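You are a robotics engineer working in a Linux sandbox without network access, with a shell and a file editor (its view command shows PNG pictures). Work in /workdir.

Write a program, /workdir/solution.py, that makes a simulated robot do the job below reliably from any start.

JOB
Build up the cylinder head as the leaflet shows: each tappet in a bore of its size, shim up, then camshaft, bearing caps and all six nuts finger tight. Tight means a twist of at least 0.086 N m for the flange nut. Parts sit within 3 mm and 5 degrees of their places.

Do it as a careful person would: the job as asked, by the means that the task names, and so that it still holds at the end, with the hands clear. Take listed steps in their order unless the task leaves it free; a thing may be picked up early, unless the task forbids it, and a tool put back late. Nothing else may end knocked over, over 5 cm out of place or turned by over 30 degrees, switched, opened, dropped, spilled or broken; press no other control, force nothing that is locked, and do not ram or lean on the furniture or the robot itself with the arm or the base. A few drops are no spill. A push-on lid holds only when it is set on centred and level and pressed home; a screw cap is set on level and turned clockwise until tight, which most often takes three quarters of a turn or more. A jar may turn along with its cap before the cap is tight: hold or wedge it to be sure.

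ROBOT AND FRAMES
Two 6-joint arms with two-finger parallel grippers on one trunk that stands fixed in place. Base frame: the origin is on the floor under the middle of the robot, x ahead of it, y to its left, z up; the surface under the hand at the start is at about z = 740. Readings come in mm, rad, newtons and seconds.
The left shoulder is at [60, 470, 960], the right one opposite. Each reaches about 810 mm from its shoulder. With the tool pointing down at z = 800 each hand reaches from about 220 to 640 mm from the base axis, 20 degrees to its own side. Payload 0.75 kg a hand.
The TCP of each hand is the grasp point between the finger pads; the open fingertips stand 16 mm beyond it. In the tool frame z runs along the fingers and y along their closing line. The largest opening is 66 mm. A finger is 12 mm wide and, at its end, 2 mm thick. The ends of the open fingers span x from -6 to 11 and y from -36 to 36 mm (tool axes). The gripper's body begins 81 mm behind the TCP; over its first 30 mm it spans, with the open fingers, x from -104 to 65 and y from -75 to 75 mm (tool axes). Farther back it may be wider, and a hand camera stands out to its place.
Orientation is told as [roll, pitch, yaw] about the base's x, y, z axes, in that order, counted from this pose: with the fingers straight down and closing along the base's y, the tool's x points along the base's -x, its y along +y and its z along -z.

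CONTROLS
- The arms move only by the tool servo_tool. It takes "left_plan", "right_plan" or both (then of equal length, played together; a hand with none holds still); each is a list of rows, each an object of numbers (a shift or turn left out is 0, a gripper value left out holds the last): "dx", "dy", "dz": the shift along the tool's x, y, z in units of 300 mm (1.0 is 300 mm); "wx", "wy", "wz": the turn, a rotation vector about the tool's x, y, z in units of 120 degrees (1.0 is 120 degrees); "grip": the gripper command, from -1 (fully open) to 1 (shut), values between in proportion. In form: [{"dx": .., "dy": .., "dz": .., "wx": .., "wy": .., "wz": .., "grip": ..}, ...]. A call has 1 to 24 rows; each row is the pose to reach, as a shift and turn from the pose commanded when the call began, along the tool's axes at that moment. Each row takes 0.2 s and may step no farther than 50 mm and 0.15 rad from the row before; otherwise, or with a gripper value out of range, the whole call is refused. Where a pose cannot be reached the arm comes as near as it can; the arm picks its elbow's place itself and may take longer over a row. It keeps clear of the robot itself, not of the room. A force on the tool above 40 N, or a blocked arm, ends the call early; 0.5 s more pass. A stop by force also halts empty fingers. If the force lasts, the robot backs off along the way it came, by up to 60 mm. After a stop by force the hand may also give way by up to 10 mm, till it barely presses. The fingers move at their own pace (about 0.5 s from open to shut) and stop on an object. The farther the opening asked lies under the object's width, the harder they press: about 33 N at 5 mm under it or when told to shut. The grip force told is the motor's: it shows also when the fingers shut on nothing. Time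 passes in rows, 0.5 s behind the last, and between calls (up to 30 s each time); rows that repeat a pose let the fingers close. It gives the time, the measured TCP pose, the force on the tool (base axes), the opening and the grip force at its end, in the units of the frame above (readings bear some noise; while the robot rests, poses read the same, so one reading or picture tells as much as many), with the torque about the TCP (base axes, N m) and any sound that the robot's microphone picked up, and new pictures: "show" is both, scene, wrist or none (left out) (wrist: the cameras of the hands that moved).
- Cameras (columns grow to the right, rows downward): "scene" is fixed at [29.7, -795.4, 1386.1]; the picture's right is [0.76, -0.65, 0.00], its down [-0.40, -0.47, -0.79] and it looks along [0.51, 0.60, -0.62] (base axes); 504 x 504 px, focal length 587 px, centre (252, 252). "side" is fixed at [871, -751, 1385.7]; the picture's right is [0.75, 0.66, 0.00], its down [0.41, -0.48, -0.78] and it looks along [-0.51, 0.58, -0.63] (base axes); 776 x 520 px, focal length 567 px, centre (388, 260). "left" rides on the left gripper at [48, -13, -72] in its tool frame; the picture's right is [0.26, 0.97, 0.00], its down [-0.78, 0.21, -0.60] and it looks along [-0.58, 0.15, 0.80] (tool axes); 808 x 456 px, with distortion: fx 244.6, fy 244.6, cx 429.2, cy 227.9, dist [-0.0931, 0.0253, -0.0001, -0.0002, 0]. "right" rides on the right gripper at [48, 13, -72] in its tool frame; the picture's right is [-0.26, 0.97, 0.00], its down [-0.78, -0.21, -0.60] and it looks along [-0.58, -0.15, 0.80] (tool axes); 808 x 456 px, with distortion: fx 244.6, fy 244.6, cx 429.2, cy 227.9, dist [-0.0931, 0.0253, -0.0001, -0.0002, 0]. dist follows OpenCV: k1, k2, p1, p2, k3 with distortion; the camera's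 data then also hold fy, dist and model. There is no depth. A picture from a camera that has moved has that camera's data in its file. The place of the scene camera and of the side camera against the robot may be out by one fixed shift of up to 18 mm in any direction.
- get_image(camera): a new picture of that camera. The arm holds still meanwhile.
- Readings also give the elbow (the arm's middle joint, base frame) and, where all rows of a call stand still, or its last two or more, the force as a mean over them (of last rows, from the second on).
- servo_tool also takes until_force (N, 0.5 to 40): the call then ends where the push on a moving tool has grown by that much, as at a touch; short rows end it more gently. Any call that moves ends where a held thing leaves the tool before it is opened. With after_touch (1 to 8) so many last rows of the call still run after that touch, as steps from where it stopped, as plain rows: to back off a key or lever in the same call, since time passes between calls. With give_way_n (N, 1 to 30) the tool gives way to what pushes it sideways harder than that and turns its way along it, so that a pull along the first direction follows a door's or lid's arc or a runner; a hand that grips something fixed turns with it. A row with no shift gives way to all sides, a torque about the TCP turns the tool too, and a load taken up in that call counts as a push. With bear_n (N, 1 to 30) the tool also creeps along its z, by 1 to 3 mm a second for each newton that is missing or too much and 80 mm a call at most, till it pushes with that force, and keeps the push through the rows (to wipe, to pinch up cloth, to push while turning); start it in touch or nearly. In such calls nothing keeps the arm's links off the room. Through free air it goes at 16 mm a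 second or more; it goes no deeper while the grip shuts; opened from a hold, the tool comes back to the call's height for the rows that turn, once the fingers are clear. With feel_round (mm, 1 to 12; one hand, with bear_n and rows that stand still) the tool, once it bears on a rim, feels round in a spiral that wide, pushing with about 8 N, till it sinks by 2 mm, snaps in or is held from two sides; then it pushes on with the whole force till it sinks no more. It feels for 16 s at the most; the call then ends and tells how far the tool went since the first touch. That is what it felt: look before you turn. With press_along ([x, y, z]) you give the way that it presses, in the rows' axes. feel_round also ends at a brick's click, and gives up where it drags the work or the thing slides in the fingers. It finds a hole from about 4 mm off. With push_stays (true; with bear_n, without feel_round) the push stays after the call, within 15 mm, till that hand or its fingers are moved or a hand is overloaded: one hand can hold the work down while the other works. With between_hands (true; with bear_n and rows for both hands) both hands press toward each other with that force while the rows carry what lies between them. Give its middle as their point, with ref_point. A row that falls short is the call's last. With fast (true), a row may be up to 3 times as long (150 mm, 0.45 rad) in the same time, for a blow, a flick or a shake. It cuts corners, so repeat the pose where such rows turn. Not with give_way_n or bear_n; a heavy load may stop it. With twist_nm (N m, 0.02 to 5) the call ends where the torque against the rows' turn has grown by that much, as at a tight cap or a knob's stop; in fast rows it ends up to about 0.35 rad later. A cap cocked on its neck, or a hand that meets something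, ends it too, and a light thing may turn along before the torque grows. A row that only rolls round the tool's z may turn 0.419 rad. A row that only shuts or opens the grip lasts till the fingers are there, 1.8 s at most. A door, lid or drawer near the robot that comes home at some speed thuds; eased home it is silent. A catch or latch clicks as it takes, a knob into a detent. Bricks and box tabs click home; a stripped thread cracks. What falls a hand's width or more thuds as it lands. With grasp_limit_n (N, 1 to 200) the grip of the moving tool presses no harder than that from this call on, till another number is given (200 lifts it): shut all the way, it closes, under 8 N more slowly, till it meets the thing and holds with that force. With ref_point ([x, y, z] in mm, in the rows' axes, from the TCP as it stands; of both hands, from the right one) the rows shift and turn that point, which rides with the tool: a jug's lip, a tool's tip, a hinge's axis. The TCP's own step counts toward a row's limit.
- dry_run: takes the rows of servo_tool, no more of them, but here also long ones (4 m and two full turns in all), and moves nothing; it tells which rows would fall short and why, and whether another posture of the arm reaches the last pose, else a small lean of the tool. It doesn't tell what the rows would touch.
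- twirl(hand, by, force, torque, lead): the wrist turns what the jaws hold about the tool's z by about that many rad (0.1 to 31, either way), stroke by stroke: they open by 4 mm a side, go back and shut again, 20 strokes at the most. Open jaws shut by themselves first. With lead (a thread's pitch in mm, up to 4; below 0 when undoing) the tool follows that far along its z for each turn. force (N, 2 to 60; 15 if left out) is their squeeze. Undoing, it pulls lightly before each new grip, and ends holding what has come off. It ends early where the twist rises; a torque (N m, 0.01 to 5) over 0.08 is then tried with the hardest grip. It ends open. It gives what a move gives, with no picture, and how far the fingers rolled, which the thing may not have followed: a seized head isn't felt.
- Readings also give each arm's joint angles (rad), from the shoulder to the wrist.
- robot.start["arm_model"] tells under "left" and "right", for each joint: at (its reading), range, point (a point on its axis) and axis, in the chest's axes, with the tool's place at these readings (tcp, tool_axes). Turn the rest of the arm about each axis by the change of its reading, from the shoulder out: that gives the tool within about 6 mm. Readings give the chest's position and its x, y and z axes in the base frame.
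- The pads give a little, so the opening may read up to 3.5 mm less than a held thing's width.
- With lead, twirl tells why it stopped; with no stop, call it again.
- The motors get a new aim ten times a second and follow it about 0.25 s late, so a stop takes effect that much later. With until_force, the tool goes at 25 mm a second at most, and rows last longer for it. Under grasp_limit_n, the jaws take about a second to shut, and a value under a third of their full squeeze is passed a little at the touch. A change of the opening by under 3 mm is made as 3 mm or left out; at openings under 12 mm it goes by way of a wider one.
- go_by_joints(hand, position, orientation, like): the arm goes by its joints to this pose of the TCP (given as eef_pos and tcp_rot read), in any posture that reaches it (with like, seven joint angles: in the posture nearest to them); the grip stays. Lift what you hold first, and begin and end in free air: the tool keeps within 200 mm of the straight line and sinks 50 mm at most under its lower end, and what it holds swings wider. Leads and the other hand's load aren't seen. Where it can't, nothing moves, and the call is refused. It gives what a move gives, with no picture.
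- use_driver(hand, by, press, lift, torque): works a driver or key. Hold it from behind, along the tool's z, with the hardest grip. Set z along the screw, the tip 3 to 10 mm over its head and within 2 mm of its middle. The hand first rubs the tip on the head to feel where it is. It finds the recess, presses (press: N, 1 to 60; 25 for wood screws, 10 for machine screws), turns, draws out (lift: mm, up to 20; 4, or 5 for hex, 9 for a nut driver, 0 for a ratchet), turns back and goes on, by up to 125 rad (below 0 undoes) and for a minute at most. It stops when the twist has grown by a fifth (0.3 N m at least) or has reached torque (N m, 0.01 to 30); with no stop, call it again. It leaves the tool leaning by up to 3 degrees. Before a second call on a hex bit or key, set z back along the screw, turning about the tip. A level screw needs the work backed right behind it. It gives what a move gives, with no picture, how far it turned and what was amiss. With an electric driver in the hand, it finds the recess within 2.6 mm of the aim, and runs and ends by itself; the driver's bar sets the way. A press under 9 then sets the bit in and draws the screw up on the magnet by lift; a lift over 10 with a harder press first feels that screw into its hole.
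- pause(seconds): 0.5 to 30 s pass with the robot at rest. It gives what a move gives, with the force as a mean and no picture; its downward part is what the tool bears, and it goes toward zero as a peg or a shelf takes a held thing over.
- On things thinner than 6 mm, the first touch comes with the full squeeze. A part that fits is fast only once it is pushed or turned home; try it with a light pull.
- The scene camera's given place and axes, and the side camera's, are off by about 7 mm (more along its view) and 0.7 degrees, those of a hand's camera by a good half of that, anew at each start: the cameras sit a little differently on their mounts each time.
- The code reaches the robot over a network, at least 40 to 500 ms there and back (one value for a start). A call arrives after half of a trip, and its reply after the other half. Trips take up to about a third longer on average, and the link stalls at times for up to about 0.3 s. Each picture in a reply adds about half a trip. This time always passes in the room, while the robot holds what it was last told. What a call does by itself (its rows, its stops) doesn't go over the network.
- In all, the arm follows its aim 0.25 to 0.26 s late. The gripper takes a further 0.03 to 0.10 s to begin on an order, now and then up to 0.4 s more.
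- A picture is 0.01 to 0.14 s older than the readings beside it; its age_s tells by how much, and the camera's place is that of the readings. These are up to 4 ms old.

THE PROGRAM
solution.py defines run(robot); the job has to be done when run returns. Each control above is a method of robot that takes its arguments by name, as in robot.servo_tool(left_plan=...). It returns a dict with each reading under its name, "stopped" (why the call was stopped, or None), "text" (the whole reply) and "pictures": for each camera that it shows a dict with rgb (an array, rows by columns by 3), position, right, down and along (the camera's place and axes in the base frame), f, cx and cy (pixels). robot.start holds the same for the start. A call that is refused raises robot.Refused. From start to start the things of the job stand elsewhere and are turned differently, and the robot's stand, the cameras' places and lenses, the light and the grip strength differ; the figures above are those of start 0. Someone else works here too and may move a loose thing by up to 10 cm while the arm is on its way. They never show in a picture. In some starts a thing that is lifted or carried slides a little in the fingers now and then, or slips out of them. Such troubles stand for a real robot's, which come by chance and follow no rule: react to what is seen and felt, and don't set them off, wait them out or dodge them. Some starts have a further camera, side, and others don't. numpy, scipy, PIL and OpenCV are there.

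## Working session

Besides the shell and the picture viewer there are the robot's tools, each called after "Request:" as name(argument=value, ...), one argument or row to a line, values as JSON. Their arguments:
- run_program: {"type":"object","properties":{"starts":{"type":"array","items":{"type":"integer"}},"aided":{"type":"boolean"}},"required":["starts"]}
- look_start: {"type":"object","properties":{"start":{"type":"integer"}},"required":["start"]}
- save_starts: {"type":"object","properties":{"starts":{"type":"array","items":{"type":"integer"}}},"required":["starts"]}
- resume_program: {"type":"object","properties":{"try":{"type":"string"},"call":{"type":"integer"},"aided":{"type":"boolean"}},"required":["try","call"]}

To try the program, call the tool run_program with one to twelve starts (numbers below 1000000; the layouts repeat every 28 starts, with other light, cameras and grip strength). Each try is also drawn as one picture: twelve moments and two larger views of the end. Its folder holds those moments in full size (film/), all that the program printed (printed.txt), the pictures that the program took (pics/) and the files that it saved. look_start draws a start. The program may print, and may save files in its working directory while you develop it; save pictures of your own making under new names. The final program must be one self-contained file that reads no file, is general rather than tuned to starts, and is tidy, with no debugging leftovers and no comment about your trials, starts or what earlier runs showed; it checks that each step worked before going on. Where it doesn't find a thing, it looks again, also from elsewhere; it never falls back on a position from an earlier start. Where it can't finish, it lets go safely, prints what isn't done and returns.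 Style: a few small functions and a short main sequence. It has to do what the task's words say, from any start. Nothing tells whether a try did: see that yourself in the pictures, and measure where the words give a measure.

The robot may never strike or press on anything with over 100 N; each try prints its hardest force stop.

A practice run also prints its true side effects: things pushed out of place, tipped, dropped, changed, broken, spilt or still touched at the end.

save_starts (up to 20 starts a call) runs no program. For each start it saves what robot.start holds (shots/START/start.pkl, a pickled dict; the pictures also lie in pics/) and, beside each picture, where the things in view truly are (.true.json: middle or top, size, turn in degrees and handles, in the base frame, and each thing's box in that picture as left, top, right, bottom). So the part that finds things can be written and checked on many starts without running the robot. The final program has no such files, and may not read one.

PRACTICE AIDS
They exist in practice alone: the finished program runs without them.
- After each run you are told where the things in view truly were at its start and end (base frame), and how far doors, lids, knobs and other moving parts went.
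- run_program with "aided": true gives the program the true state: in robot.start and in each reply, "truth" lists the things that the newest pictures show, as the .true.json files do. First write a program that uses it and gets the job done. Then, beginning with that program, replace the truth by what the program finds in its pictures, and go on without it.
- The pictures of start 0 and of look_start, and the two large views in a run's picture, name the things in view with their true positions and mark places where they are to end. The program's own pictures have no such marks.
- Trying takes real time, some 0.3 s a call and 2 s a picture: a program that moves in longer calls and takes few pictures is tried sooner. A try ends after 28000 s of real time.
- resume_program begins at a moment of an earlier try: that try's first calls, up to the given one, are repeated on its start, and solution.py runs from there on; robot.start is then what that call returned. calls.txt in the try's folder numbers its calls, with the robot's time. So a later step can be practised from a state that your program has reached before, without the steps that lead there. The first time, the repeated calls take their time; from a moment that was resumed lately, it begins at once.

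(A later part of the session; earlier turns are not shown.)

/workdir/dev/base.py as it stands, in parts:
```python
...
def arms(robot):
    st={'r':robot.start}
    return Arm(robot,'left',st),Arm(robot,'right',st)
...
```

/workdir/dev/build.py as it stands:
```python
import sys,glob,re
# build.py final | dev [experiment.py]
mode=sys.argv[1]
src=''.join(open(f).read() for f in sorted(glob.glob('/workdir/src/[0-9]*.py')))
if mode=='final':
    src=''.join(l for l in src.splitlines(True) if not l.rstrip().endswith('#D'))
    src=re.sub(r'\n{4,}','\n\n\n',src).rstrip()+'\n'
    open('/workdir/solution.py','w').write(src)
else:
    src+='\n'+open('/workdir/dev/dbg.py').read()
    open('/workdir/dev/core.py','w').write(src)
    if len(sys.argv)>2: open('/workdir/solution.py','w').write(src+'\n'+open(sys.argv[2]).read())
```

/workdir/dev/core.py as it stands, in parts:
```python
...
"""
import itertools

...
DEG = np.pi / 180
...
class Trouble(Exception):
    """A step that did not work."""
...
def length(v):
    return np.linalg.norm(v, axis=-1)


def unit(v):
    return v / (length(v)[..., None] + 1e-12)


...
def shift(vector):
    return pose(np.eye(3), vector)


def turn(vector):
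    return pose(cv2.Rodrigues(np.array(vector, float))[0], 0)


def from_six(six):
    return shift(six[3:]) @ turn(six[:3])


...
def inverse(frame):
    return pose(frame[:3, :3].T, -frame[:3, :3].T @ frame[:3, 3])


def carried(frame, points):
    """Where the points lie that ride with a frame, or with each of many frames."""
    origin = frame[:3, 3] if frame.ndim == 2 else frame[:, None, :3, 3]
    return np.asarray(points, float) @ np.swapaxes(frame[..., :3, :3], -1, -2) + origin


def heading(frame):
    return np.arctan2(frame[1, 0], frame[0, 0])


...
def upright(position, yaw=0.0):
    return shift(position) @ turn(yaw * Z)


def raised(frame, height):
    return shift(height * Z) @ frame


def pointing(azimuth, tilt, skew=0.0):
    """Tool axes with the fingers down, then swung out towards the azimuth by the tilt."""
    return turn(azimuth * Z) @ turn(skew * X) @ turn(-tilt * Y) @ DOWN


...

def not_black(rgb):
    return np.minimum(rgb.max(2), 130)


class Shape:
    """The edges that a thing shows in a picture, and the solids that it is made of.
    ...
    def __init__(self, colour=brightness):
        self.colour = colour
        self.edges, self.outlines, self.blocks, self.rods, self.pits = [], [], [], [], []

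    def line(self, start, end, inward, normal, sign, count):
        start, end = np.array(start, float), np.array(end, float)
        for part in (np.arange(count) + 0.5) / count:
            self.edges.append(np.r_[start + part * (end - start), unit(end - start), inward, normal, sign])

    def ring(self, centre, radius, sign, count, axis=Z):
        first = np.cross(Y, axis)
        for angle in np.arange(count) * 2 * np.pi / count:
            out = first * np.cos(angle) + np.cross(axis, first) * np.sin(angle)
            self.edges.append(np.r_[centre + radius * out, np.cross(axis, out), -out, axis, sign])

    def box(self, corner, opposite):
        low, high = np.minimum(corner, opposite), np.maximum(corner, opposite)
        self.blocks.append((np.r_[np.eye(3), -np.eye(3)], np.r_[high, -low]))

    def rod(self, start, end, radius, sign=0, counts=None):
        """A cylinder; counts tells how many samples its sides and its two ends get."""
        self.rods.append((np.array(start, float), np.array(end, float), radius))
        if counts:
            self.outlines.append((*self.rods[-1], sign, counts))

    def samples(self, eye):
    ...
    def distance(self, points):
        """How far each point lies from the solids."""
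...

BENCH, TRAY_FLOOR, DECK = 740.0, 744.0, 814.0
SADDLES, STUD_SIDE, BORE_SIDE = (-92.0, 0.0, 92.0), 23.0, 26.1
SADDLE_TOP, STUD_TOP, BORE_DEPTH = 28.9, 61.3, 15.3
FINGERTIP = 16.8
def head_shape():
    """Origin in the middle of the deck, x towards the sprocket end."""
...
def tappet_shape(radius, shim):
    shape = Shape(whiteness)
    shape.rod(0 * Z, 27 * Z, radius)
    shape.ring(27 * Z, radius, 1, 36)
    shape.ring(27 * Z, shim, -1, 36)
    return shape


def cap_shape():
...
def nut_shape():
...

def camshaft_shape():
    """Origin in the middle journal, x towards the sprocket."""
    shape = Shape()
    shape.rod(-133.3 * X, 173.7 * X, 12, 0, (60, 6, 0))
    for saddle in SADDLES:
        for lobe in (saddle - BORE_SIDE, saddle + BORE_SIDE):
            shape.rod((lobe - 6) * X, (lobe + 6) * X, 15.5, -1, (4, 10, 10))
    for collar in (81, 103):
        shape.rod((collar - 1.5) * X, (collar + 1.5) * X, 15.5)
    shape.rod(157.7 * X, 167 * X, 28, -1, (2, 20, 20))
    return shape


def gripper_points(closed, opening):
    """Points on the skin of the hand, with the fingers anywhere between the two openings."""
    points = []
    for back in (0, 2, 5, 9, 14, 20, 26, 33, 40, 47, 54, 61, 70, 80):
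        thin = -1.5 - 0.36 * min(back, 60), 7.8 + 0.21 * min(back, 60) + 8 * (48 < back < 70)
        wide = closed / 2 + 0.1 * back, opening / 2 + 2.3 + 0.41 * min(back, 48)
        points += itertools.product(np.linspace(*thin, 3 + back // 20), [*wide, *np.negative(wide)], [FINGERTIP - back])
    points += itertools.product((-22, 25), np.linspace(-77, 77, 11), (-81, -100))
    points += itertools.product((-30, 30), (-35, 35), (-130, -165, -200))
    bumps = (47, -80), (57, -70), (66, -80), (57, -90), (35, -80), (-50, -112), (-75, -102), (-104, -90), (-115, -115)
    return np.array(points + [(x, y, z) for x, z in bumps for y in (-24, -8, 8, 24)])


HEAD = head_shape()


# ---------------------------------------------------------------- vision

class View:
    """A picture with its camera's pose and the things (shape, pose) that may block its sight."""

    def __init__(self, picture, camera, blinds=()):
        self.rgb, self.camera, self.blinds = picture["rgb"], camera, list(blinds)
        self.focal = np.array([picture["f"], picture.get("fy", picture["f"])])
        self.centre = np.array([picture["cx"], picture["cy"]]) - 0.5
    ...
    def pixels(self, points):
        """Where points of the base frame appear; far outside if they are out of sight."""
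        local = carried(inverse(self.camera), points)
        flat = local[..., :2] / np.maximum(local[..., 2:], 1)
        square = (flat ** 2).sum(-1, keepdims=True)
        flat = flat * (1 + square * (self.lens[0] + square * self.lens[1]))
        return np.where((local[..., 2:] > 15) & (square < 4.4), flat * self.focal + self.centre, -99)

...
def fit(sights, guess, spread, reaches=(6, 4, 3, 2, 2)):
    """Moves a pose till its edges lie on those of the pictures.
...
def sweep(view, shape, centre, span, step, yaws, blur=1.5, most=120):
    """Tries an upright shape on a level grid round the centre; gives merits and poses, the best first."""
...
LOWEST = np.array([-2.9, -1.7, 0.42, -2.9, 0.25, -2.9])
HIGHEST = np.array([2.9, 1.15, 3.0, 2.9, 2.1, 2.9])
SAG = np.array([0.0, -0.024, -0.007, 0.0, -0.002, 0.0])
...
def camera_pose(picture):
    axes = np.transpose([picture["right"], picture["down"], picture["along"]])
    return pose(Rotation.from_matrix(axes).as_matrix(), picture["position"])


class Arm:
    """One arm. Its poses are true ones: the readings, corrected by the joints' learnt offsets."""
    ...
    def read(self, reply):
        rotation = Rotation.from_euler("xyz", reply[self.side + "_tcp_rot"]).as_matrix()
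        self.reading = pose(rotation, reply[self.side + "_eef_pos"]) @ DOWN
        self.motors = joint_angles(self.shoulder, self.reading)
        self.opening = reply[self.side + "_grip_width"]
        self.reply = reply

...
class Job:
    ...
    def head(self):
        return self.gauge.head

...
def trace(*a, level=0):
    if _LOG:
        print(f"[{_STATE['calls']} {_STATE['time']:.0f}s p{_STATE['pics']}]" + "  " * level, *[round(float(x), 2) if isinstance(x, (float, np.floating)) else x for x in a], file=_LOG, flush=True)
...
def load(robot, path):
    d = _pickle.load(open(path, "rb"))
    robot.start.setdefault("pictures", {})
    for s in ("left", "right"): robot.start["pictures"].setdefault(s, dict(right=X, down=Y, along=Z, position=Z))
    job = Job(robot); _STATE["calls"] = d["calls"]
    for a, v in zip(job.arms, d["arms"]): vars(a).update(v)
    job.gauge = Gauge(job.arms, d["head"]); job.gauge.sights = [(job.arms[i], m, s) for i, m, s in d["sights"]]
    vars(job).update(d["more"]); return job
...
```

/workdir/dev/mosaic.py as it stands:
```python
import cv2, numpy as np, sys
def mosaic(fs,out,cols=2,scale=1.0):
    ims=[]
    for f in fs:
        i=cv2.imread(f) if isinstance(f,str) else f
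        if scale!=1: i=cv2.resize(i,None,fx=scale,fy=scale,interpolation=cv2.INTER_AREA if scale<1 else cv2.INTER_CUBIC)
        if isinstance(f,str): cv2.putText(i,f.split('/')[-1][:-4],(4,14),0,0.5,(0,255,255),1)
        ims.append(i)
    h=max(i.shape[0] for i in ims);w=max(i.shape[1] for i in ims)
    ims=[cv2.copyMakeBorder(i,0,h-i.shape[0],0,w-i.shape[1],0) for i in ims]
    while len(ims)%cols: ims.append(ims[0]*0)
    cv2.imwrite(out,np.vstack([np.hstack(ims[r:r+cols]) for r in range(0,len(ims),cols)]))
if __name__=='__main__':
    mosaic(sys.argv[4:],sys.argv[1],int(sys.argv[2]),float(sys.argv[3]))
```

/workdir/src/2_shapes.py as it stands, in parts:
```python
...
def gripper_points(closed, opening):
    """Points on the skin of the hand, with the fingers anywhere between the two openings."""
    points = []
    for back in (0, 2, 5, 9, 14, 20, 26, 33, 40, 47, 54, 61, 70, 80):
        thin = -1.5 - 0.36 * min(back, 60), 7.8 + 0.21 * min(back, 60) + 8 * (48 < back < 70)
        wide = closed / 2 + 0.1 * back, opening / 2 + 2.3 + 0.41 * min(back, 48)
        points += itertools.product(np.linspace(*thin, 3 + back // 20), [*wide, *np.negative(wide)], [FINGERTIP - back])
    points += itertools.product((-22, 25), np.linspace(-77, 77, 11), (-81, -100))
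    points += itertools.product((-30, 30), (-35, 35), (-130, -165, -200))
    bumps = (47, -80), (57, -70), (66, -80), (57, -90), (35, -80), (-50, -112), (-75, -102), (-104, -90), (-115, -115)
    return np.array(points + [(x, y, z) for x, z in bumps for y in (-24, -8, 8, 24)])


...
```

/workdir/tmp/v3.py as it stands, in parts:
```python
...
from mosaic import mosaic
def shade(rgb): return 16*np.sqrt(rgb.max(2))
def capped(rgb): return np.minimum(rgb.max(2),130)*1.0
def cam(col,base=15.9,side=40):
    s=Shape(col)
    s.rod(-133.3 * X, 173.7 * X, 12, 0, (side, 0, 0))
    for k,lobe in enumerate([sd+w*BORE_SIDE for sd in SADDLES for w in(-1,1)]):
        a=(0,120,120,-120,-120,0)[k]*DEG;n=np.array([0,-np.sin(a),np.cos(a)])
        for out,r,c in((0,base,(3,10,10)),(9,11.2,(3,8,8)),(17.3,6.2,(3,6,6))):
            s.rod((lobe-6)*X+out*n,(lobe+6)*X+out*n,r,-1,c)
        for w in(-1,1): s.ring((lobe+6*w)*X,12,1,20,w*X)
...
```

```bash
cd /workdir && python3 - <<'E'
import re
p='src/2_shapes.py';s=open(p).read()
s=s.replace('''def not_black(rgb):''','''def shade(rgb):
    return 16 * np.sqrt(rgb.max(2))


def woodiness(rgb):
    return np.clip(rgb[..., 0] - rgb[..., 2], -20, 60)


def not_black(rgb):''')
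s=s.replace('''        self.edges, self.outlines, self.blocks, self.rods, self.pits = [], [], [], [], []
''','''        self.edges, self.outlines, self.blocks, self.rods, self.pits = [], [], [], [], []
        self.low, self.high = np.full(3, np.inf), np.full(3, -np.inf)
''')
s=s.replace('''        self.blocks.append((np.r_[np.eye(3), -np.eye(3)], np.r_[high, -low]))
''','''        self.blocks.append((np.r_[np.eye(3), -np.eye(3)], np.r_[high, -low]))
        self.low, self.high = np.minimum(self.low, low), np.maximum(self.high, high)
''')
s=s.replace('''        self.rods.append((np.array(start, float), np.array(end, float), radius))
        if counts:
            self.outlines.append((*self.rods[-1], sign, counts))
''','''        start, end = np.array(start, float), np.array(end, float)
        self.rods.append((start, end, radius))
        girth = radius * (1 - unit(end - start))
        self.low, self.high = np.minimum(self.low, start - girth), np.maximum(self.high, end + girth)
        if counts:
            self.outlines.append((start, end, radius, sign, counts))

    def skin(self):
        """Points on the box that encloses the thing."""
        ticks = [np.linspace(low, high, 2 + int((high - low) / 20)) for low, high in zip(self.low, self.high)]
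        return np.array(list(itertools.product(*ticks)))
''')
a=s.index('def camshaft_shape');b=s.index('def gripper_points')
s=s[:a]+'''def camshaft_shape():
    """Origin in the middle journal, x towards the sprocket, the outer lobes' noses up."""
    shape = Shape(shade)
    shape.rod(-133.3 * X, 173.7 * X, 12, 0, (40, 0, 0))
    lobes = [saddle + way * BORE_SIDE for saddle in SADDLES for way in (-1, 1)]
    for lobe, roll in zip(lobes, (0, 120, 120, -120, -120, 0)):
        nose = turn(roll * DEG * X)[:3, 2]
        for out, radius, count in ((0, 15.9, 10), (9, 11.2, 8), (17.3, 6.2, 6)):
            shape.rod((lobe - 6) * X + out * nose, (lobe + 6) * X + out * nose, radius, -1, (3, count, count))
        for way in (-1, 1):
            shape.ring((lobe + 6 * way) * X, 12, 1, 20, way * X)
    for collar in (81, 103):
        shape.rod((collar - 1.5) * X, (collar + 1.5) * X, 15.5)
    shape.rod(157.7 * X, 167 * X, 28, -1, (2, 20, 20))
    return shape


def cradle_shape():
    """Origin in the middle of the plate's top."""
    shape = Shape(woodiness)
    shape.box([-114.5, -27.5, BENCH - PLATE], [114.5, 27.5, 0])
    for way in (-1, 1):
        shape.line([-114, way * 27.5, 0], [114, way * 27.5, 0], -way * Y, Z, 1, 30)
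        shape.line([way * 114.5, -27, 0], [way * 114.5, 27, 0], -way * X, Z, 1, 16)
    for post in (-92, 46):
        shape.box([post - 5.5, -25, 0], [post + 5.5, 25, 30])
    return shape


def beam_shape():
    """The beam that carries the arms, in the base frame."""
    shape = Shape()
    shape.box([-150, -650, 830], [205, 650, 915])
    return shape


'''+s[b:]
s=s.replace('BENCH, TRAY_FLOOR, DECK = 740.0, 744.0, 814.0','BENCH, TRAY_FLOOR, PLATE, DECK = 740.0, 744.0, 751.0, 814.0')
s=s.replace('HEAD = head_shape()\n','HEAD, CRADLE, BEAM = head_shape(), cradle_shape(), beam_shape()\n')
open(p,'w').write(s)
p='src/4_arm.py';s=open(p).read()
s=s.replace('HIGHEST = np.array([2.9, 1.15,','HIGHEST = np.array([2.9, 1.21,')
open(p,'w').write(s)
E
mv src/5_job.py tmp/5_job_old.py
cat > src/5_parts.py <<'E'

# ---------------------------------------------------------------- parts

PAD = np.array([3.0, 0.0, 13.0])

Hold = namedtuple("Hold", "tool width cost")
Kind = namedtuple("Kind", "name shape spins holds entry aim")
Seat = namedtuple("Seat", "kind frame")


def spins(count):
    return np.array([turn(2 * np.pi * index / count * Z) for index in range(count)])


def pinches(width, lowest, azimuth=0.0, middle=0.0, cost=0.0):
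    """Holds from above at all tilts, with the fingertips that far over the part's foot."""
    holds = []
    for tilt in np.arange(-40, 76, 5):
        tool = shift(middle) @ pointing(azimuth, tilt * DEG) @ shift(-PAD)
        tool = raised(tool, lowest - carried(tool, [[7.8, 0, FINGERTIP], [-1.5, 0, FINGERTIP]])[:, 2].min())
        holds.append(Hold(tool, width, cost + abs(tilt) / 400 + max(tilt - 20, 0) / 100))
    return holds


def lobe_holds():
    """Holds on the lobe at the camshaft's balance point, along its nose or square to it."""
    holds = []
    for roll, width, out in ((-30, 39.4, 3.8), (150, 39.4, -3.8), (60, 31.8, 0), (-120, 31.8, 0)):
        for azimuth, tilt in itertools.product((0, np.pi), range(-30, 41, 10)):
            lobe = shift(BORE_SIDE * X) @ turn(roll * DEG * X) @ shift([0, out, -7])
            holds.append(Hold(lobe @ pointing(azimuth, tilt * DEG) @ shift(-PAD), width, abs(tilt) / 150))
    return holds


LARGE = Kind("large tappet", tappet_shape(16.25, 13.75), spins(36), pinches(32.5, 16), BORE_DEPTH, 6)
SMALL = Kind("small tappet", tappet_shape(14, 11.2), spins(36), pinches(28, 16), BORE_DEPTH, 6)
CAMSHAFT = Kind("camshaft", camshaft_shape(), spins(1), lobe_holds(), 14, -1)
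CAP = Kind("bearing cap", cap_shape(), spins(2),
           sum((pinches(15.8, 10, np.pi / 2, -back * Y, back / 200) for back in (0, 12, 24)), []), 32.4, 2)
NUT = Kind("flange nut", nut_shape(), spins(6), pinches(13.3, 3.2), 12.4, 7)

SEATS = ([Seat(LARGE, shift([saddle + BORE_SIDE, 0, -BORE_DEPTH])) for saddle in SADDLES]
         + [Seat(SMALL, shift([saddle - BORE_SIDE, 0, -BORE_DEPTH])) for saddle in SADDLES]
         + [Seat(CAMSHAFT, shift(SADDLE_TOP * Z))]
         + [Seat(CAP, shift([saddle, 0, SADDLE_TOP])) for saddle in SADDLES]
         + [Seat(NUT, shift([saddle, way * STUD_SIDE, SADDLE_TOP + 20])) for way in (-1, 1) for saddle in SADDLES])


class Part:
    def __init__(self, kind, frame):
        self.kind, self.frame, self.seated = kind, frame, False
E
cat > src/6_plan.py <<'E'

# ---------------------------------------------------------------- planning

Move = namedtuple("Move", "merit arm hold goals seat")


class Scene:
    """What is known of the bench, and which ways of moving a part it leaves free."""

    def __init__(self, arms, head, cradle=None):
        self.arms, self.head, self.cradle, self.parts = arms, head, cradle, []

    def things(self, without=None):
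        fixtures = [(HEAD, self.head)] + [(CRADLE, self.cradle)] * (self.cradle is not None)
        return fixtures + [(part.kind.shape, part.frame) for part in self.parts if part is not without]

    def clearance(self, tools, points, without=None):
        """For each pose, how near these points of the tool come to anything; up to 30 mm."""
        spots = carried(tools, points)
        gaps = np.minimum(spots[..., 2] - BENCH + 1 - np.clip(-points[:, 2] / 8, 0, 12), 30)
        for shape, frame in self.things(without) + [(BEAM, np.eye(4))]:
            local = carried(inverse(frame), spots)
            near = ((local > shape.low - 30) & (local < shape.high + 30)).all(-1)
            if near.any():
                gaps[near] = np.minimum(gaps[near], shape.distance(local[near]))
        return gaps.min(-1)

    def ease(self, arm, tools, width, without):
        """How well the arm can hold something that wide in each pose: 1 is well, below 0 not at all."""
        room = np.minimum(arm.room(tools), arm.room(raised(tools, 40)))
        ease, fits = np.full(len(tools), -1.0), room > 0
        if fits.any():
            gap = self.clearance(tools[fits], gripper_points(width, width + 8), without)
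            ease[fits] = np.minimum(np.minimum(room[fits] / 0.15, (gap - 0.3) / 3), 1) + np.minimum(room[fits], 0.6) / 6
        return ease

    def holds_at(self, arm, part, frames):
        """The ease of every hold on the part, were it in each of these poses; spun the best way."""
        poses = frames[:, None] @ part.kind.spins
        return np.transpose([self.ease(arm, poses.reshape(-1, 4, 4) @ hold.tool, hold.width, part)
                             .reshape(len(frames), -1).max(1) for hold in part.kind.holds])

    def seat_poses(self, seat):
        """The poses in which the part may be let go at its seat."""
        frame = raised(self.head @ seat.frame, seat.kind.aim)
        if seat.kind is CAMSHAFT:
            return np.array([frame @ turn(roll * DEG * X) for roll in (0, 120, -120)])
        return frame @ (spins(36)[:6] if seat.kind is NUT else spins(1))

    def relay_poses(self, part):
        """Places where a part can be put down, to be taken again in another way."""
        frames = []
        if part.kind in (LARGE, SMALL, NUT):
            frames += [self.head @ shift([along, side, 0]) for along in (-126, -46, 46, 126) for side in (-33, 33)]
        if part.kind in (CAP, NUT) and self.cradle is not None:
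            frames += [self.cradle @ shift(along * X) for along in (-46, -23, 0)]
        others = [other.frame[:3, 3] for other in self.parts if other is not part and not other.seated]
        frames = [frame for frame in frames if all(length(frame[:3, 3] - other) > 45 for other in others)]
        return np.reshape([frame @ spin for frame in frames for spin in spins(36)[:36 // len(part.kind.spins)]], (-1, 4, 4))

    def plan(self, part, seat):
        """The best next move of a part: to its seat, or to a place from which it can get there."""
        costs, goals = np.array([hold.cost for hold in part.kind.holds]), self.seat_poses(seat)
        picks = np.array([self.holds_at(arm, part, part.frame[None]) for arm in self.arms])
        places = np.array([self.holds_at(arm, part, goals).max(0, keepdims=True) for arm in self.arms])

        def merits(one, other):
            ease = np.minimum(one, other)
            return np.where(ease > 0, ease + (one + other) / 8 - costs, -9)

        direct = merits(picks, places)
        side, _, hold = np.unravel_index(direct.argmax(), direct.shape)
        move = Move(direct.max(), self.arms[side], part.kind.holds[hold], goals, seat)
        relays = self.relay_poses(part)
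        if move.merit < 0.7 and len(relays):
            stops = np.array([self.holds_at(arm, part, relays) for arm in self.arms])
            first, second = merits(picks, stops), merits(stops, places).max((0, 2), keepdims=True)
            both = np.minimum(first, second) + (first + second) / 20 - 0.5
            side, relay, hold = np.unravel_index(both.argmax(), both.shape)
            if both.max() > move.merit:
                move = Move(both.max(), self.arms[side], part.kind.holds[hold], relays[[relay]], None)
        if move.merit < -5:
            raise Trouble(f"no way to bring the {part.kind.name} to its place")
        return move

    def plan_strokes(self, nut):
        """The arm, the hold and the azimuth at which a clockwise sixth of a turn begins."""
        choices = []
        for arm, hold in itertools.product(self.arms, NUT.holds):
            ease = np.minimum(*(self.ease(arm, shift(nut.frame[:3, 3] - drop * Z) @ spins(72) @ hold.tool, 18, nut)
                                for drop in (0, NUT.aim)))
            ease = np.min([np.roll(ease, back) for back in range(13)], axis=0)
            choices.append((np.where(ease.max() > 0, ease.max() - hold.cost, -9), arm, hold, ease.argmax() * 5 * DEG))
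        merit, *choice = max(choices, key=lambda choice: choice[0])
        trace("strokes merit", float(merit)) #D
        if merit < -5:
            raise Trouble("no room to turn the nut")
        return choice
E
sed -i 's/^import itertools$/import itertools\nfrom collections import namedtuple/' src/1_geometry.py
python3 dev/build.py dev; cat > dev/p1.py <<'E'
from core import *
import pickle,sys,time,core
lay=pickle.load(open('/workdir/tmp/layouts.pkl','rb'))
class FA(Arm):
    def __init__(s,side):
        s.side=side;s.way=1 if side=='left' else -1;s.shoulder=np.array([60.,470*s.way,960]);s.offsets=np.zeros(6)
KINDS={k.name:k for k in (LARGE,SMALL,CAMSHAFT,CAP,NUT)}
def scene(s,dx=0):
    H,th=lay[s];H=upright([H[0,3]+dx,H[1,3],DECK],90*DEG if H.shape!=(4,4) else heading(H))
    S=Scene([FA('left'),FA('right')],H)
    for t in th:
        k=KINDS[t['name']]
        if k is CAMSHAFT:
            F=upright(t['centre'],np.radians(t['yaw']+180))@shift(-20.2*X)@turn(np.radians(t['tilt'])*X)
            S.cradle=upright([*F[:2,3],PLATE],heading(F)) if t['centre'][2]>775 else upright([H[0,3]-155,H[1,3],PLATE],90*DEG)
        else: F=upright([*t['centre'][:2],744],np.radians(t['yaw']))
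        S.parts.append(Part(k,F))
    return S
def tilt(h): return np.degrees(np.arctan2(-h.tool[2,0],-h.tool[2,2]))
if __name__=='__main__':
  for s in map(int,sys.argv[1:]):
    S=scene(s);o=[];t0=time.time()
    for seat in SEATS:
        part=min((p for p in S.parts if p.kind is seat.kind and not p.seated),key=lambda p:p.frame[0,3]);txt=''
        try:
            for k in range(3):
                m=S.plan(part,seat);txt+='%s%d'%(m.arm.side[0],round(tilt(m.hold)))
                if m.seat: txt+='(%.1f)'%m.merit;break
                part.frame=m.goals[0];txt+='d' if part.frame[2,3]>800 else 'c'
        except Trouble: txt+='XXX'
        part.frame=S.head@seat.frame;part.seated=True
        if seat.kind is NUT:
            part.frame=raised(part.frame,7.5)
            try: a,h,az=S.plan_strokes(part);txt+='%s%d'%(a.side[0].upper(),round(tilt(h)))
            except Trouble: txt+='YYY'
            part.frame=raised(part.frame,-7.5)
        o.append(txt)
    print(s,S.head[:2,3].round(),' '.join(o),'%.0fs'%(time.time()-t0),flush=True)
E
cd dev; python3 -c "
import pickle;l=pickle.load(open('/workdir/tmp/layouts.pkl','rb'));print(l[0][0],l[0][1][:2],len(l[0][1]))
print([(s,l[s][0][:2,3].round().tolist()) for s in l])"; timeout 500 python3 p1.py 24 3
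```

```text
[[-8.51034015e-03 -9.99963786e-01  0.00000000e+00  5.12500000e+02]
 [ 9.99963786e-01 -8.51034015e-03  0.00000000e+00 -1.60000000e+02]
 [ 0.00000000e+00  0.00000000e+00  1.00000000e+00  8.11000000e+02]
 [ 0.00000000e+00  0.00000000e+00  0.00000000e+00  1.00000000e+00]] [{'name': 'large tappet', 'centre': [434.0, 218.0, 757.0], 'size': [33.0, 33.0, 27.0], 'yaw': -73.0, 'tilt': 0, 'foot_top_z': [744.0, 771.0], 'box': [521, 205, 534, 213]}, {'name': 'small tappet', 'centre': [455.0, 152.0, 757.0], 'size': [28.0, 28.0, 27.0], 'yaw': -73.0, 'tilt': 0, 'foot_top_z': [744.0, 771.0], 'box': [474, 211, 493, 233]}] 16
[(0, [512.0, -160.0]), (1, [402.0, -115.0]), (2, [448.0, -38.0]), (3, [520.0, -102.0]), (4, [448.0, 5.0]), (5, [510.0, -105.0]), (6, [545.0, -40.0]), (7, [512.0, 40.0]), (8, [545.0, -65.0]), (9, [468.0, -128.0]), (10, [505.0, 28.0]), (11, [600.0, -125.0]), (12, [600.0, -22.0]), (13, [550.0, -55.0]), (14, [615.0, -80.0]), (15, [505.0, 30.0]), (16, [562.0, -112.0]), (17, [490.0, -10.0]), (18, [565.0, 10.0]), (19, [455.0, -65.0]), (20, [510.0, -98.0]), (21, [598.0, 35.0]), (22, [458.0, -122.0]), (23, [592.0, -75.0]), (24, [432.0, -155.0]), (25, [605.0, -20.0]), (26, [462.0, -68.0]), (27, [602.0, -15.0])]
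24 [ 432. -155.] l15dr-5(1.3) l-40(1.2) l-20(1.3) l15dr-5(1.3) l15dr-5(1.3) l15dr10(1.3) XXX r0(1.2) r0(1.2) r0(1.2) r-30(1.3)R0 r-30(1.3)R0 r-30(1.3)R10 r-30(1.3)R0 r-30(1.3)R0 r-25(1.3)R0 28s
3 [ 520. -102.] l-35dr10(1.3) l-40(0.5) l-25(1.3) l20dr-30(1.2) l20dr-30(1.2) l20dr-30(1.2) XXX r0(1.2) r10(1.2) r25(1.1) r-30(1.3)R5 r-30(1.3)R20 r-30(1.2)R35 r-30(1.3)R0 r-25(1.3)R10 r-30(1.3)R25 20s
```

```bash
cd /workdir && python3 - <<'E'
p='src/2_shapes.py';s=open(p).read()
s=s.replace('''        wide = closed / 2 + 0.1 * back, opening / 2 + 2.3 + 0.41 * min(back, 48)
        points += itertools.product(np.linspace(*thin, 3 + back // 20), [*wide, *np.negative(wide)], [FINGERTIP - back])
''','''        wide = np.linspace(closed / 2 + 0.1 * back, opening / 2 + 2.3 + 0.41 * min(back, 48), 2 + (back > 5))
        points += itertools.product(np.linspace(*thin, 3 + back // 30), [*wide, *-wide], [FINGERTIP - back])
''')
open(p,'w').write(s)
p='src/6_plan.py';s=open(p).read()
s=s.replace('(gap - 0.3) / 3)','(gap - 0.3) / 2.5)')
open(p,'w').write(s)
E
python3 dev/build.py dev; cd dev; cat > ../tmp/d1.py <<'E'
import sys;sys.path.insert(0,'/workdir/dev')
from p1 import *
S=scene(24);p=[p for p in S.parts if p.kind is CAMSHAFT][0];print(p.frame,lay[24][1][6])
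for a in S.arms:
    print(S.holds_at(a,p,p.frame[None]).reshape(8,8));print(S.holds_at(a,p,S.seat_poses(SEATS[6]))[0].reshape(8,8))
E
python3 ../tmp/d1.py | head -50
```

```text
[[   0.22   -0.97    0.    279.46]
 [   0.97    0.22    0.   -173.68]
 [   0.      0.      1.    780.  ]
 [   0.      0.      0.      1.  ]] {'name': 'camshaft', 'centre': [284.0, -154.0, 780.0], 'size': [307.0, 58.0, 58.0], 'yaw': -103.0, 'tilt': 0, 'foot_top_z': [751.0, 809.0], 'box': [69, -54, 427, 146]}
[[-0.12 -0.12 -0.12 -1.   -1.   -1.   -1.   -1.  ]
 [-1.   -1.   -1.   -1.   -0.1  -0.08 -0.11 -1.  ]
 [-1.   -1.   -1.   -1.   -1.   -1.   -1.   -1.  ]
 [-1.   -1.   -1.   -1.   -1.   -1.   -1.   -1.  ]
 [-1.   -1.   -1.   -1.   -1.   -1.   -1.   -1.  ]
 [-1.   -1.   -1.   -1.   -1.   -1.   -1.   -1.  ]
 [-1.   -1.   -1.   -1.   -1.   -1.   -1.   -1.  ]
 [-1.   -1.   -1.   -1.   -1.   -1.   -1.   -1.  ]]
[[ 0.78  0.87 -1.   -1.   -1.   -1.   -1.   -1.  ]
 [-1.   -1.   -1.   -1.   -1.    0.2   0.72  0.42]
 [-1.   -1.   -1.   -1.   -1.   -1.   -1.   -1.  ]
 [-1.   -1.   -1.   -1.   -1.   -1.   -1.   -1.  ]
 [-1.   -1.   -1.   -1.   -1.   -1.   -1.   -1.  ]
 [-1.   -1.   -1.   -1.   -1.   -1.   -1.   -1.  ]
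 [-1.   -1.   -1.   -1.   -1.   -1.   -1.   -1.  ]
 [-1.   -1.   -1.   -1.   -1.   -1.   -1.   -1.  ]]
[[-0.05 -0.03 -0.02 -0.04 -0.07 -0.09 -0.1  -0.11]
 [-0.1  -0.09 -0.07 -0.09 -0.1  -0.11 -1.   -1.  ]
 [-1.   -1.   -1.   -1.   -1.   -1.   -1.   -1.  ]
 [-1.   -1.   -1.   -1.   -1.   -1.   -1.   -1.  ]
 [-1.   -0.1  -0.09 -0.07 -0.06 -0.05 -1.69 -4.2 ]
 [-1.99 -0.05 -0.06 -0.07 -0.08 -0.1  -1.   -1.  ]
 [-1.   -1.   -1.   -1.   -1.   -1.   -1.   -1.  ]
 [-1.   -1.   -1.   -1.   -1.   -1.   -1.   -1.  ]]
[[  0.8    0.97   1.1    1.08   1.04  -1.    -1.    -1.  ]
 [ -1.    -1.     0.06  -1.    -1.    -1.    -1.    -1.  ]
 [ -1.    -1.    -1.    -1.    -1.    -1.    -1.    -1.  ]
 [ -1.    -1.    -1.    -1.    -1.    -1.    -1.    -1.  ]
 [ -1.    -1.    -1.    -1.    -1.    -1.    -0.11  -0.09]
 [ -0.1   -1.    -1.    -1.    -1.    -1.    -1.    -1.  ]
 [ -1.    -1.   -17.37 -17.08 -17.57 -16.76  -1.    -1.  ]
 [ -1.   -16.34 -17.36 -17.08 -17.58  -1.    -1.    -1.  ]]
```

```bash
cd /workdir && python3 - <<'E'
p='src/5_parts.py';s=open(p).read()
a=s.index('def lobe_holds');b=s.index('LARGE = ')
s=s[:a]+'''def lobe_holds():
    """Holds on the lobe at the camshaft's balance point; best along its nose or square to it."""
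    holds = []
    for roll, azimuth, tilt in itertools.product(range(-180, 180, 15), (0, np.pi), range(-30, 41, 10)):
        askew = (roll + 30) * DEG
        ahead, behind = np.maximum(np.array([17.3, -17.3]) * np.cos(askew) + 6.2, 15.9)
        lobe = shift(BORE_SIDE * X) @ turn(roll * DEG * X) @ shift([0, (ahead - behind) / 2, -7])
        holds.append(Hold(lobe @ pointing(azimuth, tilt * DEG) @ shift(-PAD), ahead + behind,
                          abs(tilt) / 150 + abs(np.sin(2 * askew)) / 5))
    return holds


'''+s[b:]
open(p,'w').write(s)
p='dev/p1.py';s=open(p).read()
s=s.replace("def tilt(h): return np.degrees(np.arctan2(-h.tool[2,0],-h.tool[2,2]))","def tilt(h): return np.degrees(np.arctan2(-h.tool[2,0],-h.tool[2,2]))\ndef skew(h): return np.degrees(np.arctan2(-h.tool[1,2],-h.tool[2,2]))")
s=s.replace("if m.seat: txt+=","if seat.kind is CAMSHAFT: txt+='s%d'%round(skew(m.hold))\n                if m.seat: txt+=")
s=s.replace("'(%.1f)'%m.merit","('(%.1f)'%m.merit if m.merit<.8 else '')")
open(p,'w').write(s)
E
python3 dev/build.py dev; cd dev; export OMP_NUM_THREADS=1 OPENBLAS_NUM_THREADS=1; (timeout 570 python3 p1.py $(seq 0 2 27) > ../tmp/pa.txt &  timeout 570 python3 p1.py $(seq 1 2 27) > ../tmp/pb.txt; wait); sort -n ../tmp/pa.txt ../tmp/pb.txt
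```

```text
0 [ 512. -160.] l-35dr10 l-35dr10 l-30 l-35dr10 l-35dr10 l-35dr10 r0s15 r10 r10 r15 r-5R0 r10R10 r20R20 r0R0 r0R0 r15R15 28s
1 [ 402. -115.] l10dr10 l-25 l-5 l0dr10 l0dr10 l0dr10 r-180s135(0.8) r-10 r-15 r0 r-20R0 r-20R0 r-15R10 r-15R0 r-15R0 r-10R5 36s
2 [448. -38.] l35 l-15 l-5 l10dr10 l10dr15 l10 l20s0 r0 r10 r45 r-10R0 r15R15 r-40L15 r-5R0 r15R10 r-35L5 24s
3 [ 520. -102.] l-35dr10 l-40(0.6) l-25 l20dr-30 l-30dr10 l-30dr-20 r0s15 r0 r10 r25 r-10R5 r20R20 r-35R35 r-5R0 r10R10 r-30R25 24s
4 [448.   5.] l-25 l-10 l-5 l-15dr10 l-15dr-10 l5 r10s15 r10 r15 r0cl0 r-10R10 r-25L20 r-40L5 r-5R0 r15L15 r-35L0 28s
5 [ 510. -105.] l-35dr-5 l-40(0.6) l-20 l20dr-25 l15dr-25 l15dr-25 r0s15 r10 r10 r20 r-5R0 r20R20 r-30R30 r-5R0 r15R10 r20R20 25s
6 [545. -40.] l-40dr10(0.4) l35(0.8) l-20 l-25dr-25 l-25dr-25 l-35dr-40 XXX r15 r25 r0cl20 r20R20 r-35R35 r45L30 r15R10 r-25R20 r-40L20 20s
7 [512.  40.] l30 l-15 l-5 l-20dr-20 l-20dr-25 l10 l0s15 r15 r0cl20 r10cl0 r-25R25 r-40L25 r0cl10L15 r20R20 r-40L20 r50L0 28s
8 [545. -65.] l60dr10(0.5) l-35(0.6) l-20 l-30dr-25 l-30dr-20 l-30dr-30 r10s15 r15 r20 r45 r15R15 r-30R30 r-40L35 r5R5 r20R20 r-35L25 20s
9 [ 468. -128.] l15dr10 l15dr10 l20 l15dr10 l15dr10 l15dr15 r0s-15(0.4) r-10 r-15 r5 r-20R0 r-20R5 r-20R20 r-15R0 r-15R0 r10R15 32s
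10 [505.  28.] l35 l20 l-5 l-20dr-15 l-20dr-20 l10 l0s15 r15 r10cl20 r0cl0 r20R20 r-35L25 r55L15 r10R15 r-30L20 r45L0 24s
11 [ 600. -125.] XXX XXX l60(0.7) l-35dr-40(0.8) l-35dr-40(0.8) l-35dr-40(0.8) r10s15(0.1) r15 r20 r55(0.7) r20R20 r-30R30 r-40R50 r10R10 r20R20 r-40R35 16s
12 [600. -22.] XXX l-40(0.6) l-25 l-30dr-40 l-30dr-40 l-30dr50(0.1) XXX r25 r45 r-40cl30 r-35R35 r45R50 r10cl-40L40 r20R20 r-35R40 r50L30 16s
13 [550. -55.] l55dr10(0.4) l-40(0.6) l-20 l-30dr-25 l-30dr-25 l-30dr-30 XXX r10 r-30 r0cl25 r-20R20 r-30R30 r45L35 r15R10 r20R20 r-40L25 21s
14 [615. -80.] XXX XXX l45 l45dr-30 l45dr-30 l45dr45 XXX r15 r0cr35 r0cl55(0.7) r-30R30 r-40R45 r55YYY r20R20 r-30R30 r45L45 16s
15 [505.  30.] l30 l20 l-5 l-20dr20 l-20dr-20 l10 l0s15 r15 r50 r0cl0 r20R20 r-40L25 r55L15 r15R15 r-30L20 r45L0 21s
16 [ 562. -112.] l-40dr-25(0.7) XXX l-35 l-40dr20 l-40dr20 l-40dr-25 r10s15 r10 r15 r0cr35 r-15R15 r-35R25 r-40R40 r0R0 r20R20 r-30R30 22s
17 [490. -10.] l35(0.6) l20 l-5 l10dr-30 l10dr-30 l10 l10s15 r10 r-30 r0cl5 r-15R15 r-30R25 r40L20 r-10R0 r20R20 r-40L10 25s
18 [565.  10.] l-40(0.5) l35 l-15 l-35dr-30 l-35dr-30 l-35dr50(0.1) l20s15(0.1) r20 r55(0.7) r-10cl15 r-30R30 r-40L45 r0cl-25L25 r20R20 r-35L35 r50L20 20s
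19 [455. -65.] l-10dr10 l-25 l-10 l15dr10 l15dr10 l15dr20 r10s0(-0.2) r10 r10 r-10cl10 r-5R0 r15R15 r-30L20 r0R0 r10R5 r20L10 33s
20 [510. -98.] l-35dr-5 l-40(0.6) l-20 l-30dr10 l-30dr10 l-30dr-20 r0s15 r0 r-15 r-35 r-15R5 r15R20 r-30R30 r-10R0 r15R10 r-25R20 26s
21 [598.  35.] l45(0.2) l-30(0.7) l-20 l-35dr-35 l-35dr45 XXX l20s15(-0.0) r50 r-5cl40 r-15cl20 r-40R45 r55L50 r15cl-25L30 r-35R30 r45L35 r15cl20L20 19s
22 [ 458. -122.] l15dr10 l35 l20 l15dr10 l15dr10 l15dr10 r0s-15(0.6) r10 r10 r10 r-10R0 r-5R0 r-20R20 r-5R0 r-5R0 r15R10 30s
23 [592. -75.] XXX XXX l-35 l-40dr-30 l-40dr-25 l-40dr-40 XXX r15 r25 r-5cl45 r-25R25 r-35R40 r50L50 r15R15 r-30R25 r-40L40 15s
24 [ 432. -155.] l15dr-5 r35 l20 l15dr-5 l15dr-5 l15dr-5 r-20s0(0.7) r0 r-15 r0 r-15R0 r-10R0 r-10R10 r-10R0 r-10R0 r-5R0 33s
25 [605. -20.] XXX l-40(0.6) l-30 l-30dr-40 l-30dr-40 l-30dr50(-0.2) XXX r25 r45 r-25cl30 r-35R35 r45R50 r0cl-40L40 r-25R20 r-40R40 r55L30 15s
26 [462. -68.] l-15dr10 l-25 l-10 l15dr10 l15dr10 l15dr20 r0s0(0.8) r-5 r-15 r-35 r-15R0 r-15R15 r-30L20 r-10R0 r-5R5 r20L15 29s
27 [602. -15.] XXX l-40(0.6) l-25 l-30dr-40 l-30dr-40 XXX XXX r25 r20cr45 r20cl30 r-35R35 r45R55 r10cl-40L40 r-25R25 r-35R40 r55L30 17s
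```

```bash
cd /workdir/dev && cat > ../tmp/h1.py <<'E'
import sys,json;sys.path.insert(0,'/workdir/dev')
from p1 import *
from scipy.optimize import least_squares
out={}
for s in range(28):
    d=pickle.load(open(f'/workdir/shots/{s}/start.pkl','rb'));res=[];sights=[]
    for cam in ('scene','side'):
        if cam not in d['pictures']: continue
        pic=d['pictures'][cam];th=[t for t in json.load(open(f'/workdir/shots/{s}/pics/000_{cam}.true.json'))['things'] if 'cam' not in t['name']]
        if len(th)<8: continue
        C=camera_pose(pic);P=np.array([t['centre'] for t in th]);B=np.array([t['box'] for t in th],float);px=(B[:,:2]+B[:,2:])/2-.5
        r=least_squares(lambda x:np.r_[(View(pic,C@from_six(x)).pixels(P)-px).ravel(),x[:3]/.02*.4,x[3:]/15*.4],np.zeros(6),x_scale=[.01]*3+[10]*3)
        v=View(pic,C@from_six(r.x));sights.append((v,HEAD))
    H0=upright([*lay[s][0][:2,3],DECK],90*DEG)
    c=[fit(sights,F,[.002,.002,.05,20,20,1],(6,4,3,2,2)) for v,_ in sights for m,F in sweep(v,HEAD,H0[:3,3],45,3,np.arange(84,97,3)*DEG,1.5,120)[:4]]
    H,share,n=max(c,key=lambda r:r[2]);out[s]=(H,lay[s][1])
    print(s,H[:3,3].round().tolist(),round(np.degrees(heading(H)),1),round(share,2),n,(H[:2,3]-H0[:2,3]).round().tolist(),end=' | ' if s%2==0 else '\n')
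pickle.dump(out,open('/workdir/tmp/layouts2.pkl','wb'))
E
python3 ../tmp/h1.py; grep -h offsets ../runs/008_start*/trace.txt ../runs/012_start*/trace.txt | awk 'NR%2==0' | sed 's/.*\] \[/[/'; ls -d ../runs/008_start* ../runs/012_start* | xargs -n1 basename | xargs
```

```text
0 [500.0, -160.0, 813.0] 90.0 0.96 1082 [-13.0, -0.0] | 1 [400.0, -110.0, 813.0] 90.0 0.95 1032 [-2.0, 5.0]
2 [450.0, -60.0, 813.0] 89.8 0.64 707 [2.0, -23.0] | 3 [500.0, -111.0, 814.0] 89.9 0.7 780 [-20.0, -8.0]
[ 495.07 -158.26  810.03] 90.06
[ 453.18 -159.72  810.88] 89.89
[600.68  -5.29 809.53] 90.12
008_start13 008_start17 008_start19 008_start2 008_start4 008_start7 012_start0 012_start24 012_start27Traceback (most recent call last):
  File "/workdir/dev/../tmp/h1.py", line 11, in <module>
    C=camera_pose(pic);P=np.array([t['centre'] for t in th]);B=np.array([t['box'] for t in th],float);px=(B[:,:2]+B[:,2:])/2-.5
                                                                         ~^^^^^^^
KeyError: 'box'
grep: ../runs/008_start*/trace.txt: No such file or directory
```

```bash
cd /workdir/dev && sed -i "s/if 'cam' not in t\['name'\]\]/if 'cam' not in t['name'] and 'box' in t]/" ../tmp/h1.py && python3 ../tmp/h1.py
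```

```text
0 [500.0, -160.0, 813.0] 90.0 0.96 1082 [-13.0, -0.0] | 1 [400.0, -110.0, 813.0] 90.0 0.95 1032 [-2.0, 5.0]
2 [450.0, -60.0, 813.0] 89.8 0.64 707 [2.0, -23.0] | 3 [500.0, -111.0, 814.0] 89.9 0.7 780 [-20.0, -8.0]
4 [451.0, -10.0, 812.0] 90.1 0.78 838 [3.0, -15.0] | 5 [500.0, -110.0, 813.0] 89.9 0.97 1103 [-10.0, -5.0]
6 [550.0, -60.0, 813.0] 90.0 0.74 849 [5.0, -20.0] | 7 [500.0, 41.0, 812.0] 90.1 0.94 1002 [-12.0, 1.0]
8 [550.0, -60.0, 813.0] 90.0 0.96 1043 [5.0, 5.0] | 9 [450.0, -110.0, 813.0] 90.2 0.62 802 [-17.0, 17.0]
10 [500.0, 40.0, 813.0] 90.1 0.94 1187 [-5.0, 12.0] | 11 [600.0, -110.0, 814.0] 90.0 0.95 1116 [-0.0, 15.0]
12 [600.0, -10.0, 813.0] 90.0 0.96 1016 [0.0, 12.0] | 13 [550.0, -60.0, 813.0] 90.0 0.96 1139 [-0.0, -5.0]
14 [600.0, -110.0, 814.0] 90.1 0.8 910 [-15.0, -30.0] | 15 [500.0, 39.0, 814.0] 90.1 0.76 977 [-5.0, 9.0]
16 [550.0, -110.0, 813.0] 90.0 0.69 860 [-12.0, 2.0] | 17 [500.0, -10.0, 813.0] 89.9 0.71 916 [10.0, -0.0]
18 [550.0, -12.0, 813.0] 89.9 0.96 1041 [-15.0, -22.0] | 19 [451.0, -63.0, 811.0] 89.5 0.46 582 [-4.0, 2.0]
20 [500.0, -111.0, 814.0] 90.0 0.98 1080 [-10.0, -14.0] | 21 [600.0, 40.0, 811.0] 89.9 0.92 1072 [3.0, 5.0]
22 [450.0, -110.0, 814.0] 90.0 0.65 850 [-7.0, 12.0] | 23 [600.0, -61.0, 812.0] 90.0 0.95 1038 [8.0, 14.0]
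24 [450.0, -160.0, 813.0] 89.9 0.97 1135 [18.0, -5.0] | 25 [600.0, -11.0, 813.0] 90.0 0.96 1066 [-5.0, 9.0]
26 [450.0, -61.0, 813.0] 89.8 0.63 842 [-13.0, 7.0] | 27 [599.0, -9.0, 815.0] 90.1 0.91 1036 [-4.0, 6.0]
```

```bash
cd /workdir && python3 - <<'E'
p='src/5_parts.py';s=open(p).read()
a=s.index('def lobe_holds');b=s.index('SEATS = ')
s=s[:a]+'''def lobe_holds():
    """Holds on the lobe at the camshaft's balance point; best along its nose or square to it."""
    holds = []
    for roll, azimuth, tilt in itertools.product(range(-180, 180, 10), (0, np.pi), range(-30, 36, 5)):
        askew = (roll + 30) * DEG
        ahead, behind = np.maximum(np.array([17.3, -17.3]) * np.cos(askew) + 6.2, 15.9)
        depth = np.clip(17.3 * np.sin(askew) - 1, 3.5, 7)
        lobe = shift(BORE_SIDE * X) @ turn(roll * DEG * X) @ shift([0, (ahead - behind) / 2, -depth])
        holds.append(Hold(lobe @ pointing(azimuth, tilt * DEG) @ shift(-PAD), ahead + behind,
                          abs(tilt) / 150 + abs(np.sin(2 * askew)) / 5))
    return holds


LARGE = Kind("large tappet", tappet_shape(16.25, 13.75), spins(72), pinches(32.5, 16) + pinches(32.5, 20, cost=0.3), BORE_DEPTH, 9)
SMALL = Kind("small tappet", tappet_shape(14, 11.2), spins(72), pinches(28, 16) + pinches(28, 20, cost=0.3), BORE_DEPTH, 9)
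CAMSHAFT = Kind("camshaft", camshaft_shape(), spins(1), lobe_holds(), 14, 2)
CAP = Kind("bearing cap", cap_shape(), spins(2),
           sum((pinches(15.8, 10, np.pi / 2, -back * Y, back / 200) for back in (0, 12, 24)), []), 32.4, 2)
NUT = Kind("flange nut", nut_shape(), spins(6), pinches(13.3, 3.2), 12.4, 7)

'''+s[b:]
open(p,'w').write(s)
p='src/6_plan.py';s=open(p).read()
s=s.replace("gripper_points(width, width + 8)","gripper_points(width, width + 5)")
s=s.replace("spins(36)[:36 // len(part.kind.spins)]","spins(36)[:max(36 // len(part.kind.spins), 1)]")
open(p,'w').write(s)
p='dev/p1.py';s=open(p).read()
s=s.replace("layouts.pkl","layouts2.pkl")
s=s.replace("    for seat in SEATS:\n","    for seat in SEATS[:int(os.environ.get('N',16))]:\n").replace("import pickle,","import os,pickle,")
s=s.replace("if seat.kind is CAMSHAFT: txt","if seat.kind in(LARGE,SMALL) and m.hold.tool[2,3]>31: txt+='^'\n                if seat.kind is CAMSHAFT: txt")
open(p,'w').write(s)
E
python3 dev/build.py dev; cd dev; export OMP_NUM_THREADS=1 OPENBLAS_NUM_THREADS=1 N=7; (timeout 570 python3 p1.py 11 23 12 21 16 6 18 3 > ../tmp/pa.txt &  timeout 570 python3 p1.py 19 9 1 4 17 24 > ../tmp/pb.txt; wait); cat ../tmp/pa.txt ../tmp/pb.txt
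```

```text
11 [ 600. -110.] XXX XXX l-40 l-35dr-40^ l-35dr-40^ l-35dr-40^ r-10s20 27s
23 [600. -61.] XXX l50^(0.3) l-30^ l-35dr-30^ l-35dr-40 l-35dr45^ r10s30(0.3) 23s
12 [600. -10.] XXX l-40 l-25^ l-30^dr-40 l-30^dr-40 l-30^dr50^(-0.2) l15s30(0.0) 22s
21 [600.  40.] l50^(0.4) l-30^ l-20^ l-35dr-35 l-35dr45^(0.7) XXX l15s20 19s
16 [ 550. -110.] l-40dr-10^ l50^(0.4) l-30^ l20^dr-30^ l20^dr-30^ l20^dr-30^ r0s20 45s
6 [550. -60.] l60^dr10^(0.5) l-40 l-25^ l-30^dr-25^ l-25^dr-25^ l-35dr-35 r10s20 38s
18 [550. -12.] l45^(0.5) l-30^ l-20^ l20^dr-35 l20^dr-35 l20^dr-40 l15s20 30s
3 [ 500. -111.] l20^dr-20^ l-40 l-20^ l20^dr20^ l20^dr20^ l20^dr20^ r0s20 52s
19 [451. -63.] l40^ l-20^ l-5^ l15^dr10^ l15^dr15^ l10^ r10s-10(0.4) 40s
9 [ 450. -110.] l10^dr-10^ l-30^ l-15^ l10^dr-10^ l-5^dr-10^ l-5^dr15^ r0s-10 65s
1 [ 400. -110.] l45^ l-20^ l-5^ l0^dr10^ l0^dr10^ l0^dr10^ r-180s130 62s
4 [451. -10.] l-25^ l-10^ l-5^ l0^dr15^ l10^dr15^ l5^ r0s20 38s
17 [500. -10.] l-40 l-20^ l-5^ l15^dr-25^ l15^dr-25^ l10^ l5s20 30s
24 [ 450. -160.] l20^dr-5^ r-40 l-20^ l20^dr-5^ l20^dr-5^ l20^dr10^ r0s-10 66s
```

```bash
cd /workdir/dev && cat > ../tmp/g1.py <<'E'
import sys,json;sys.path.insert(0,'/workdir/dev')
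from p1 import *
from mosaic import mosaic
ims=[]
for s,cam,side in((0,'scene','left'),(0,'side','left'),(0,'side','right'),(12,'scene','left'),(12,'side','right'),(21,'scene','left')):
    d=pickle.load(open(f'/workdir/shots/{s}/start.pkl','rb'))
    if cam not in d['pictures']: continue
    class R: start=d
    a=Arm(R,side);pic=d['pictures'][cam];v=View(pic,camera_pose(pic));k=2
    im=cv2.resize((255*(v.rgb[...,::-1]/255.)**.45).astype(np.uint8),None,fx=k,fy=k,interpolation=cv2.INTER_CUBIC)
    P=gripper_points(66,66);P=P[P[:,2]<-65]
    for p,q in zip(v.pixels(carried(a.reading,P)),P): cv2.circle(im,tuple((p*k).astype(int).tolist()),2,(0,0,255) if q[0]<-45 else (0,255,0) if q[0]>33 else (0,255,255),-1)
    c=(np.clip(v.pixels(carried(a.reading,[0,0,-80])),130,v.size-130)*k).astype(int)
    ims.append(im[c[1]-260:c[1]+260,c[0]-260:c[0]+260].copy())
mosaic(ims,'/workdir/tmp/a.png',3,1)
E
python3 ../tmp/g1.py
```

```text
(no output)
```

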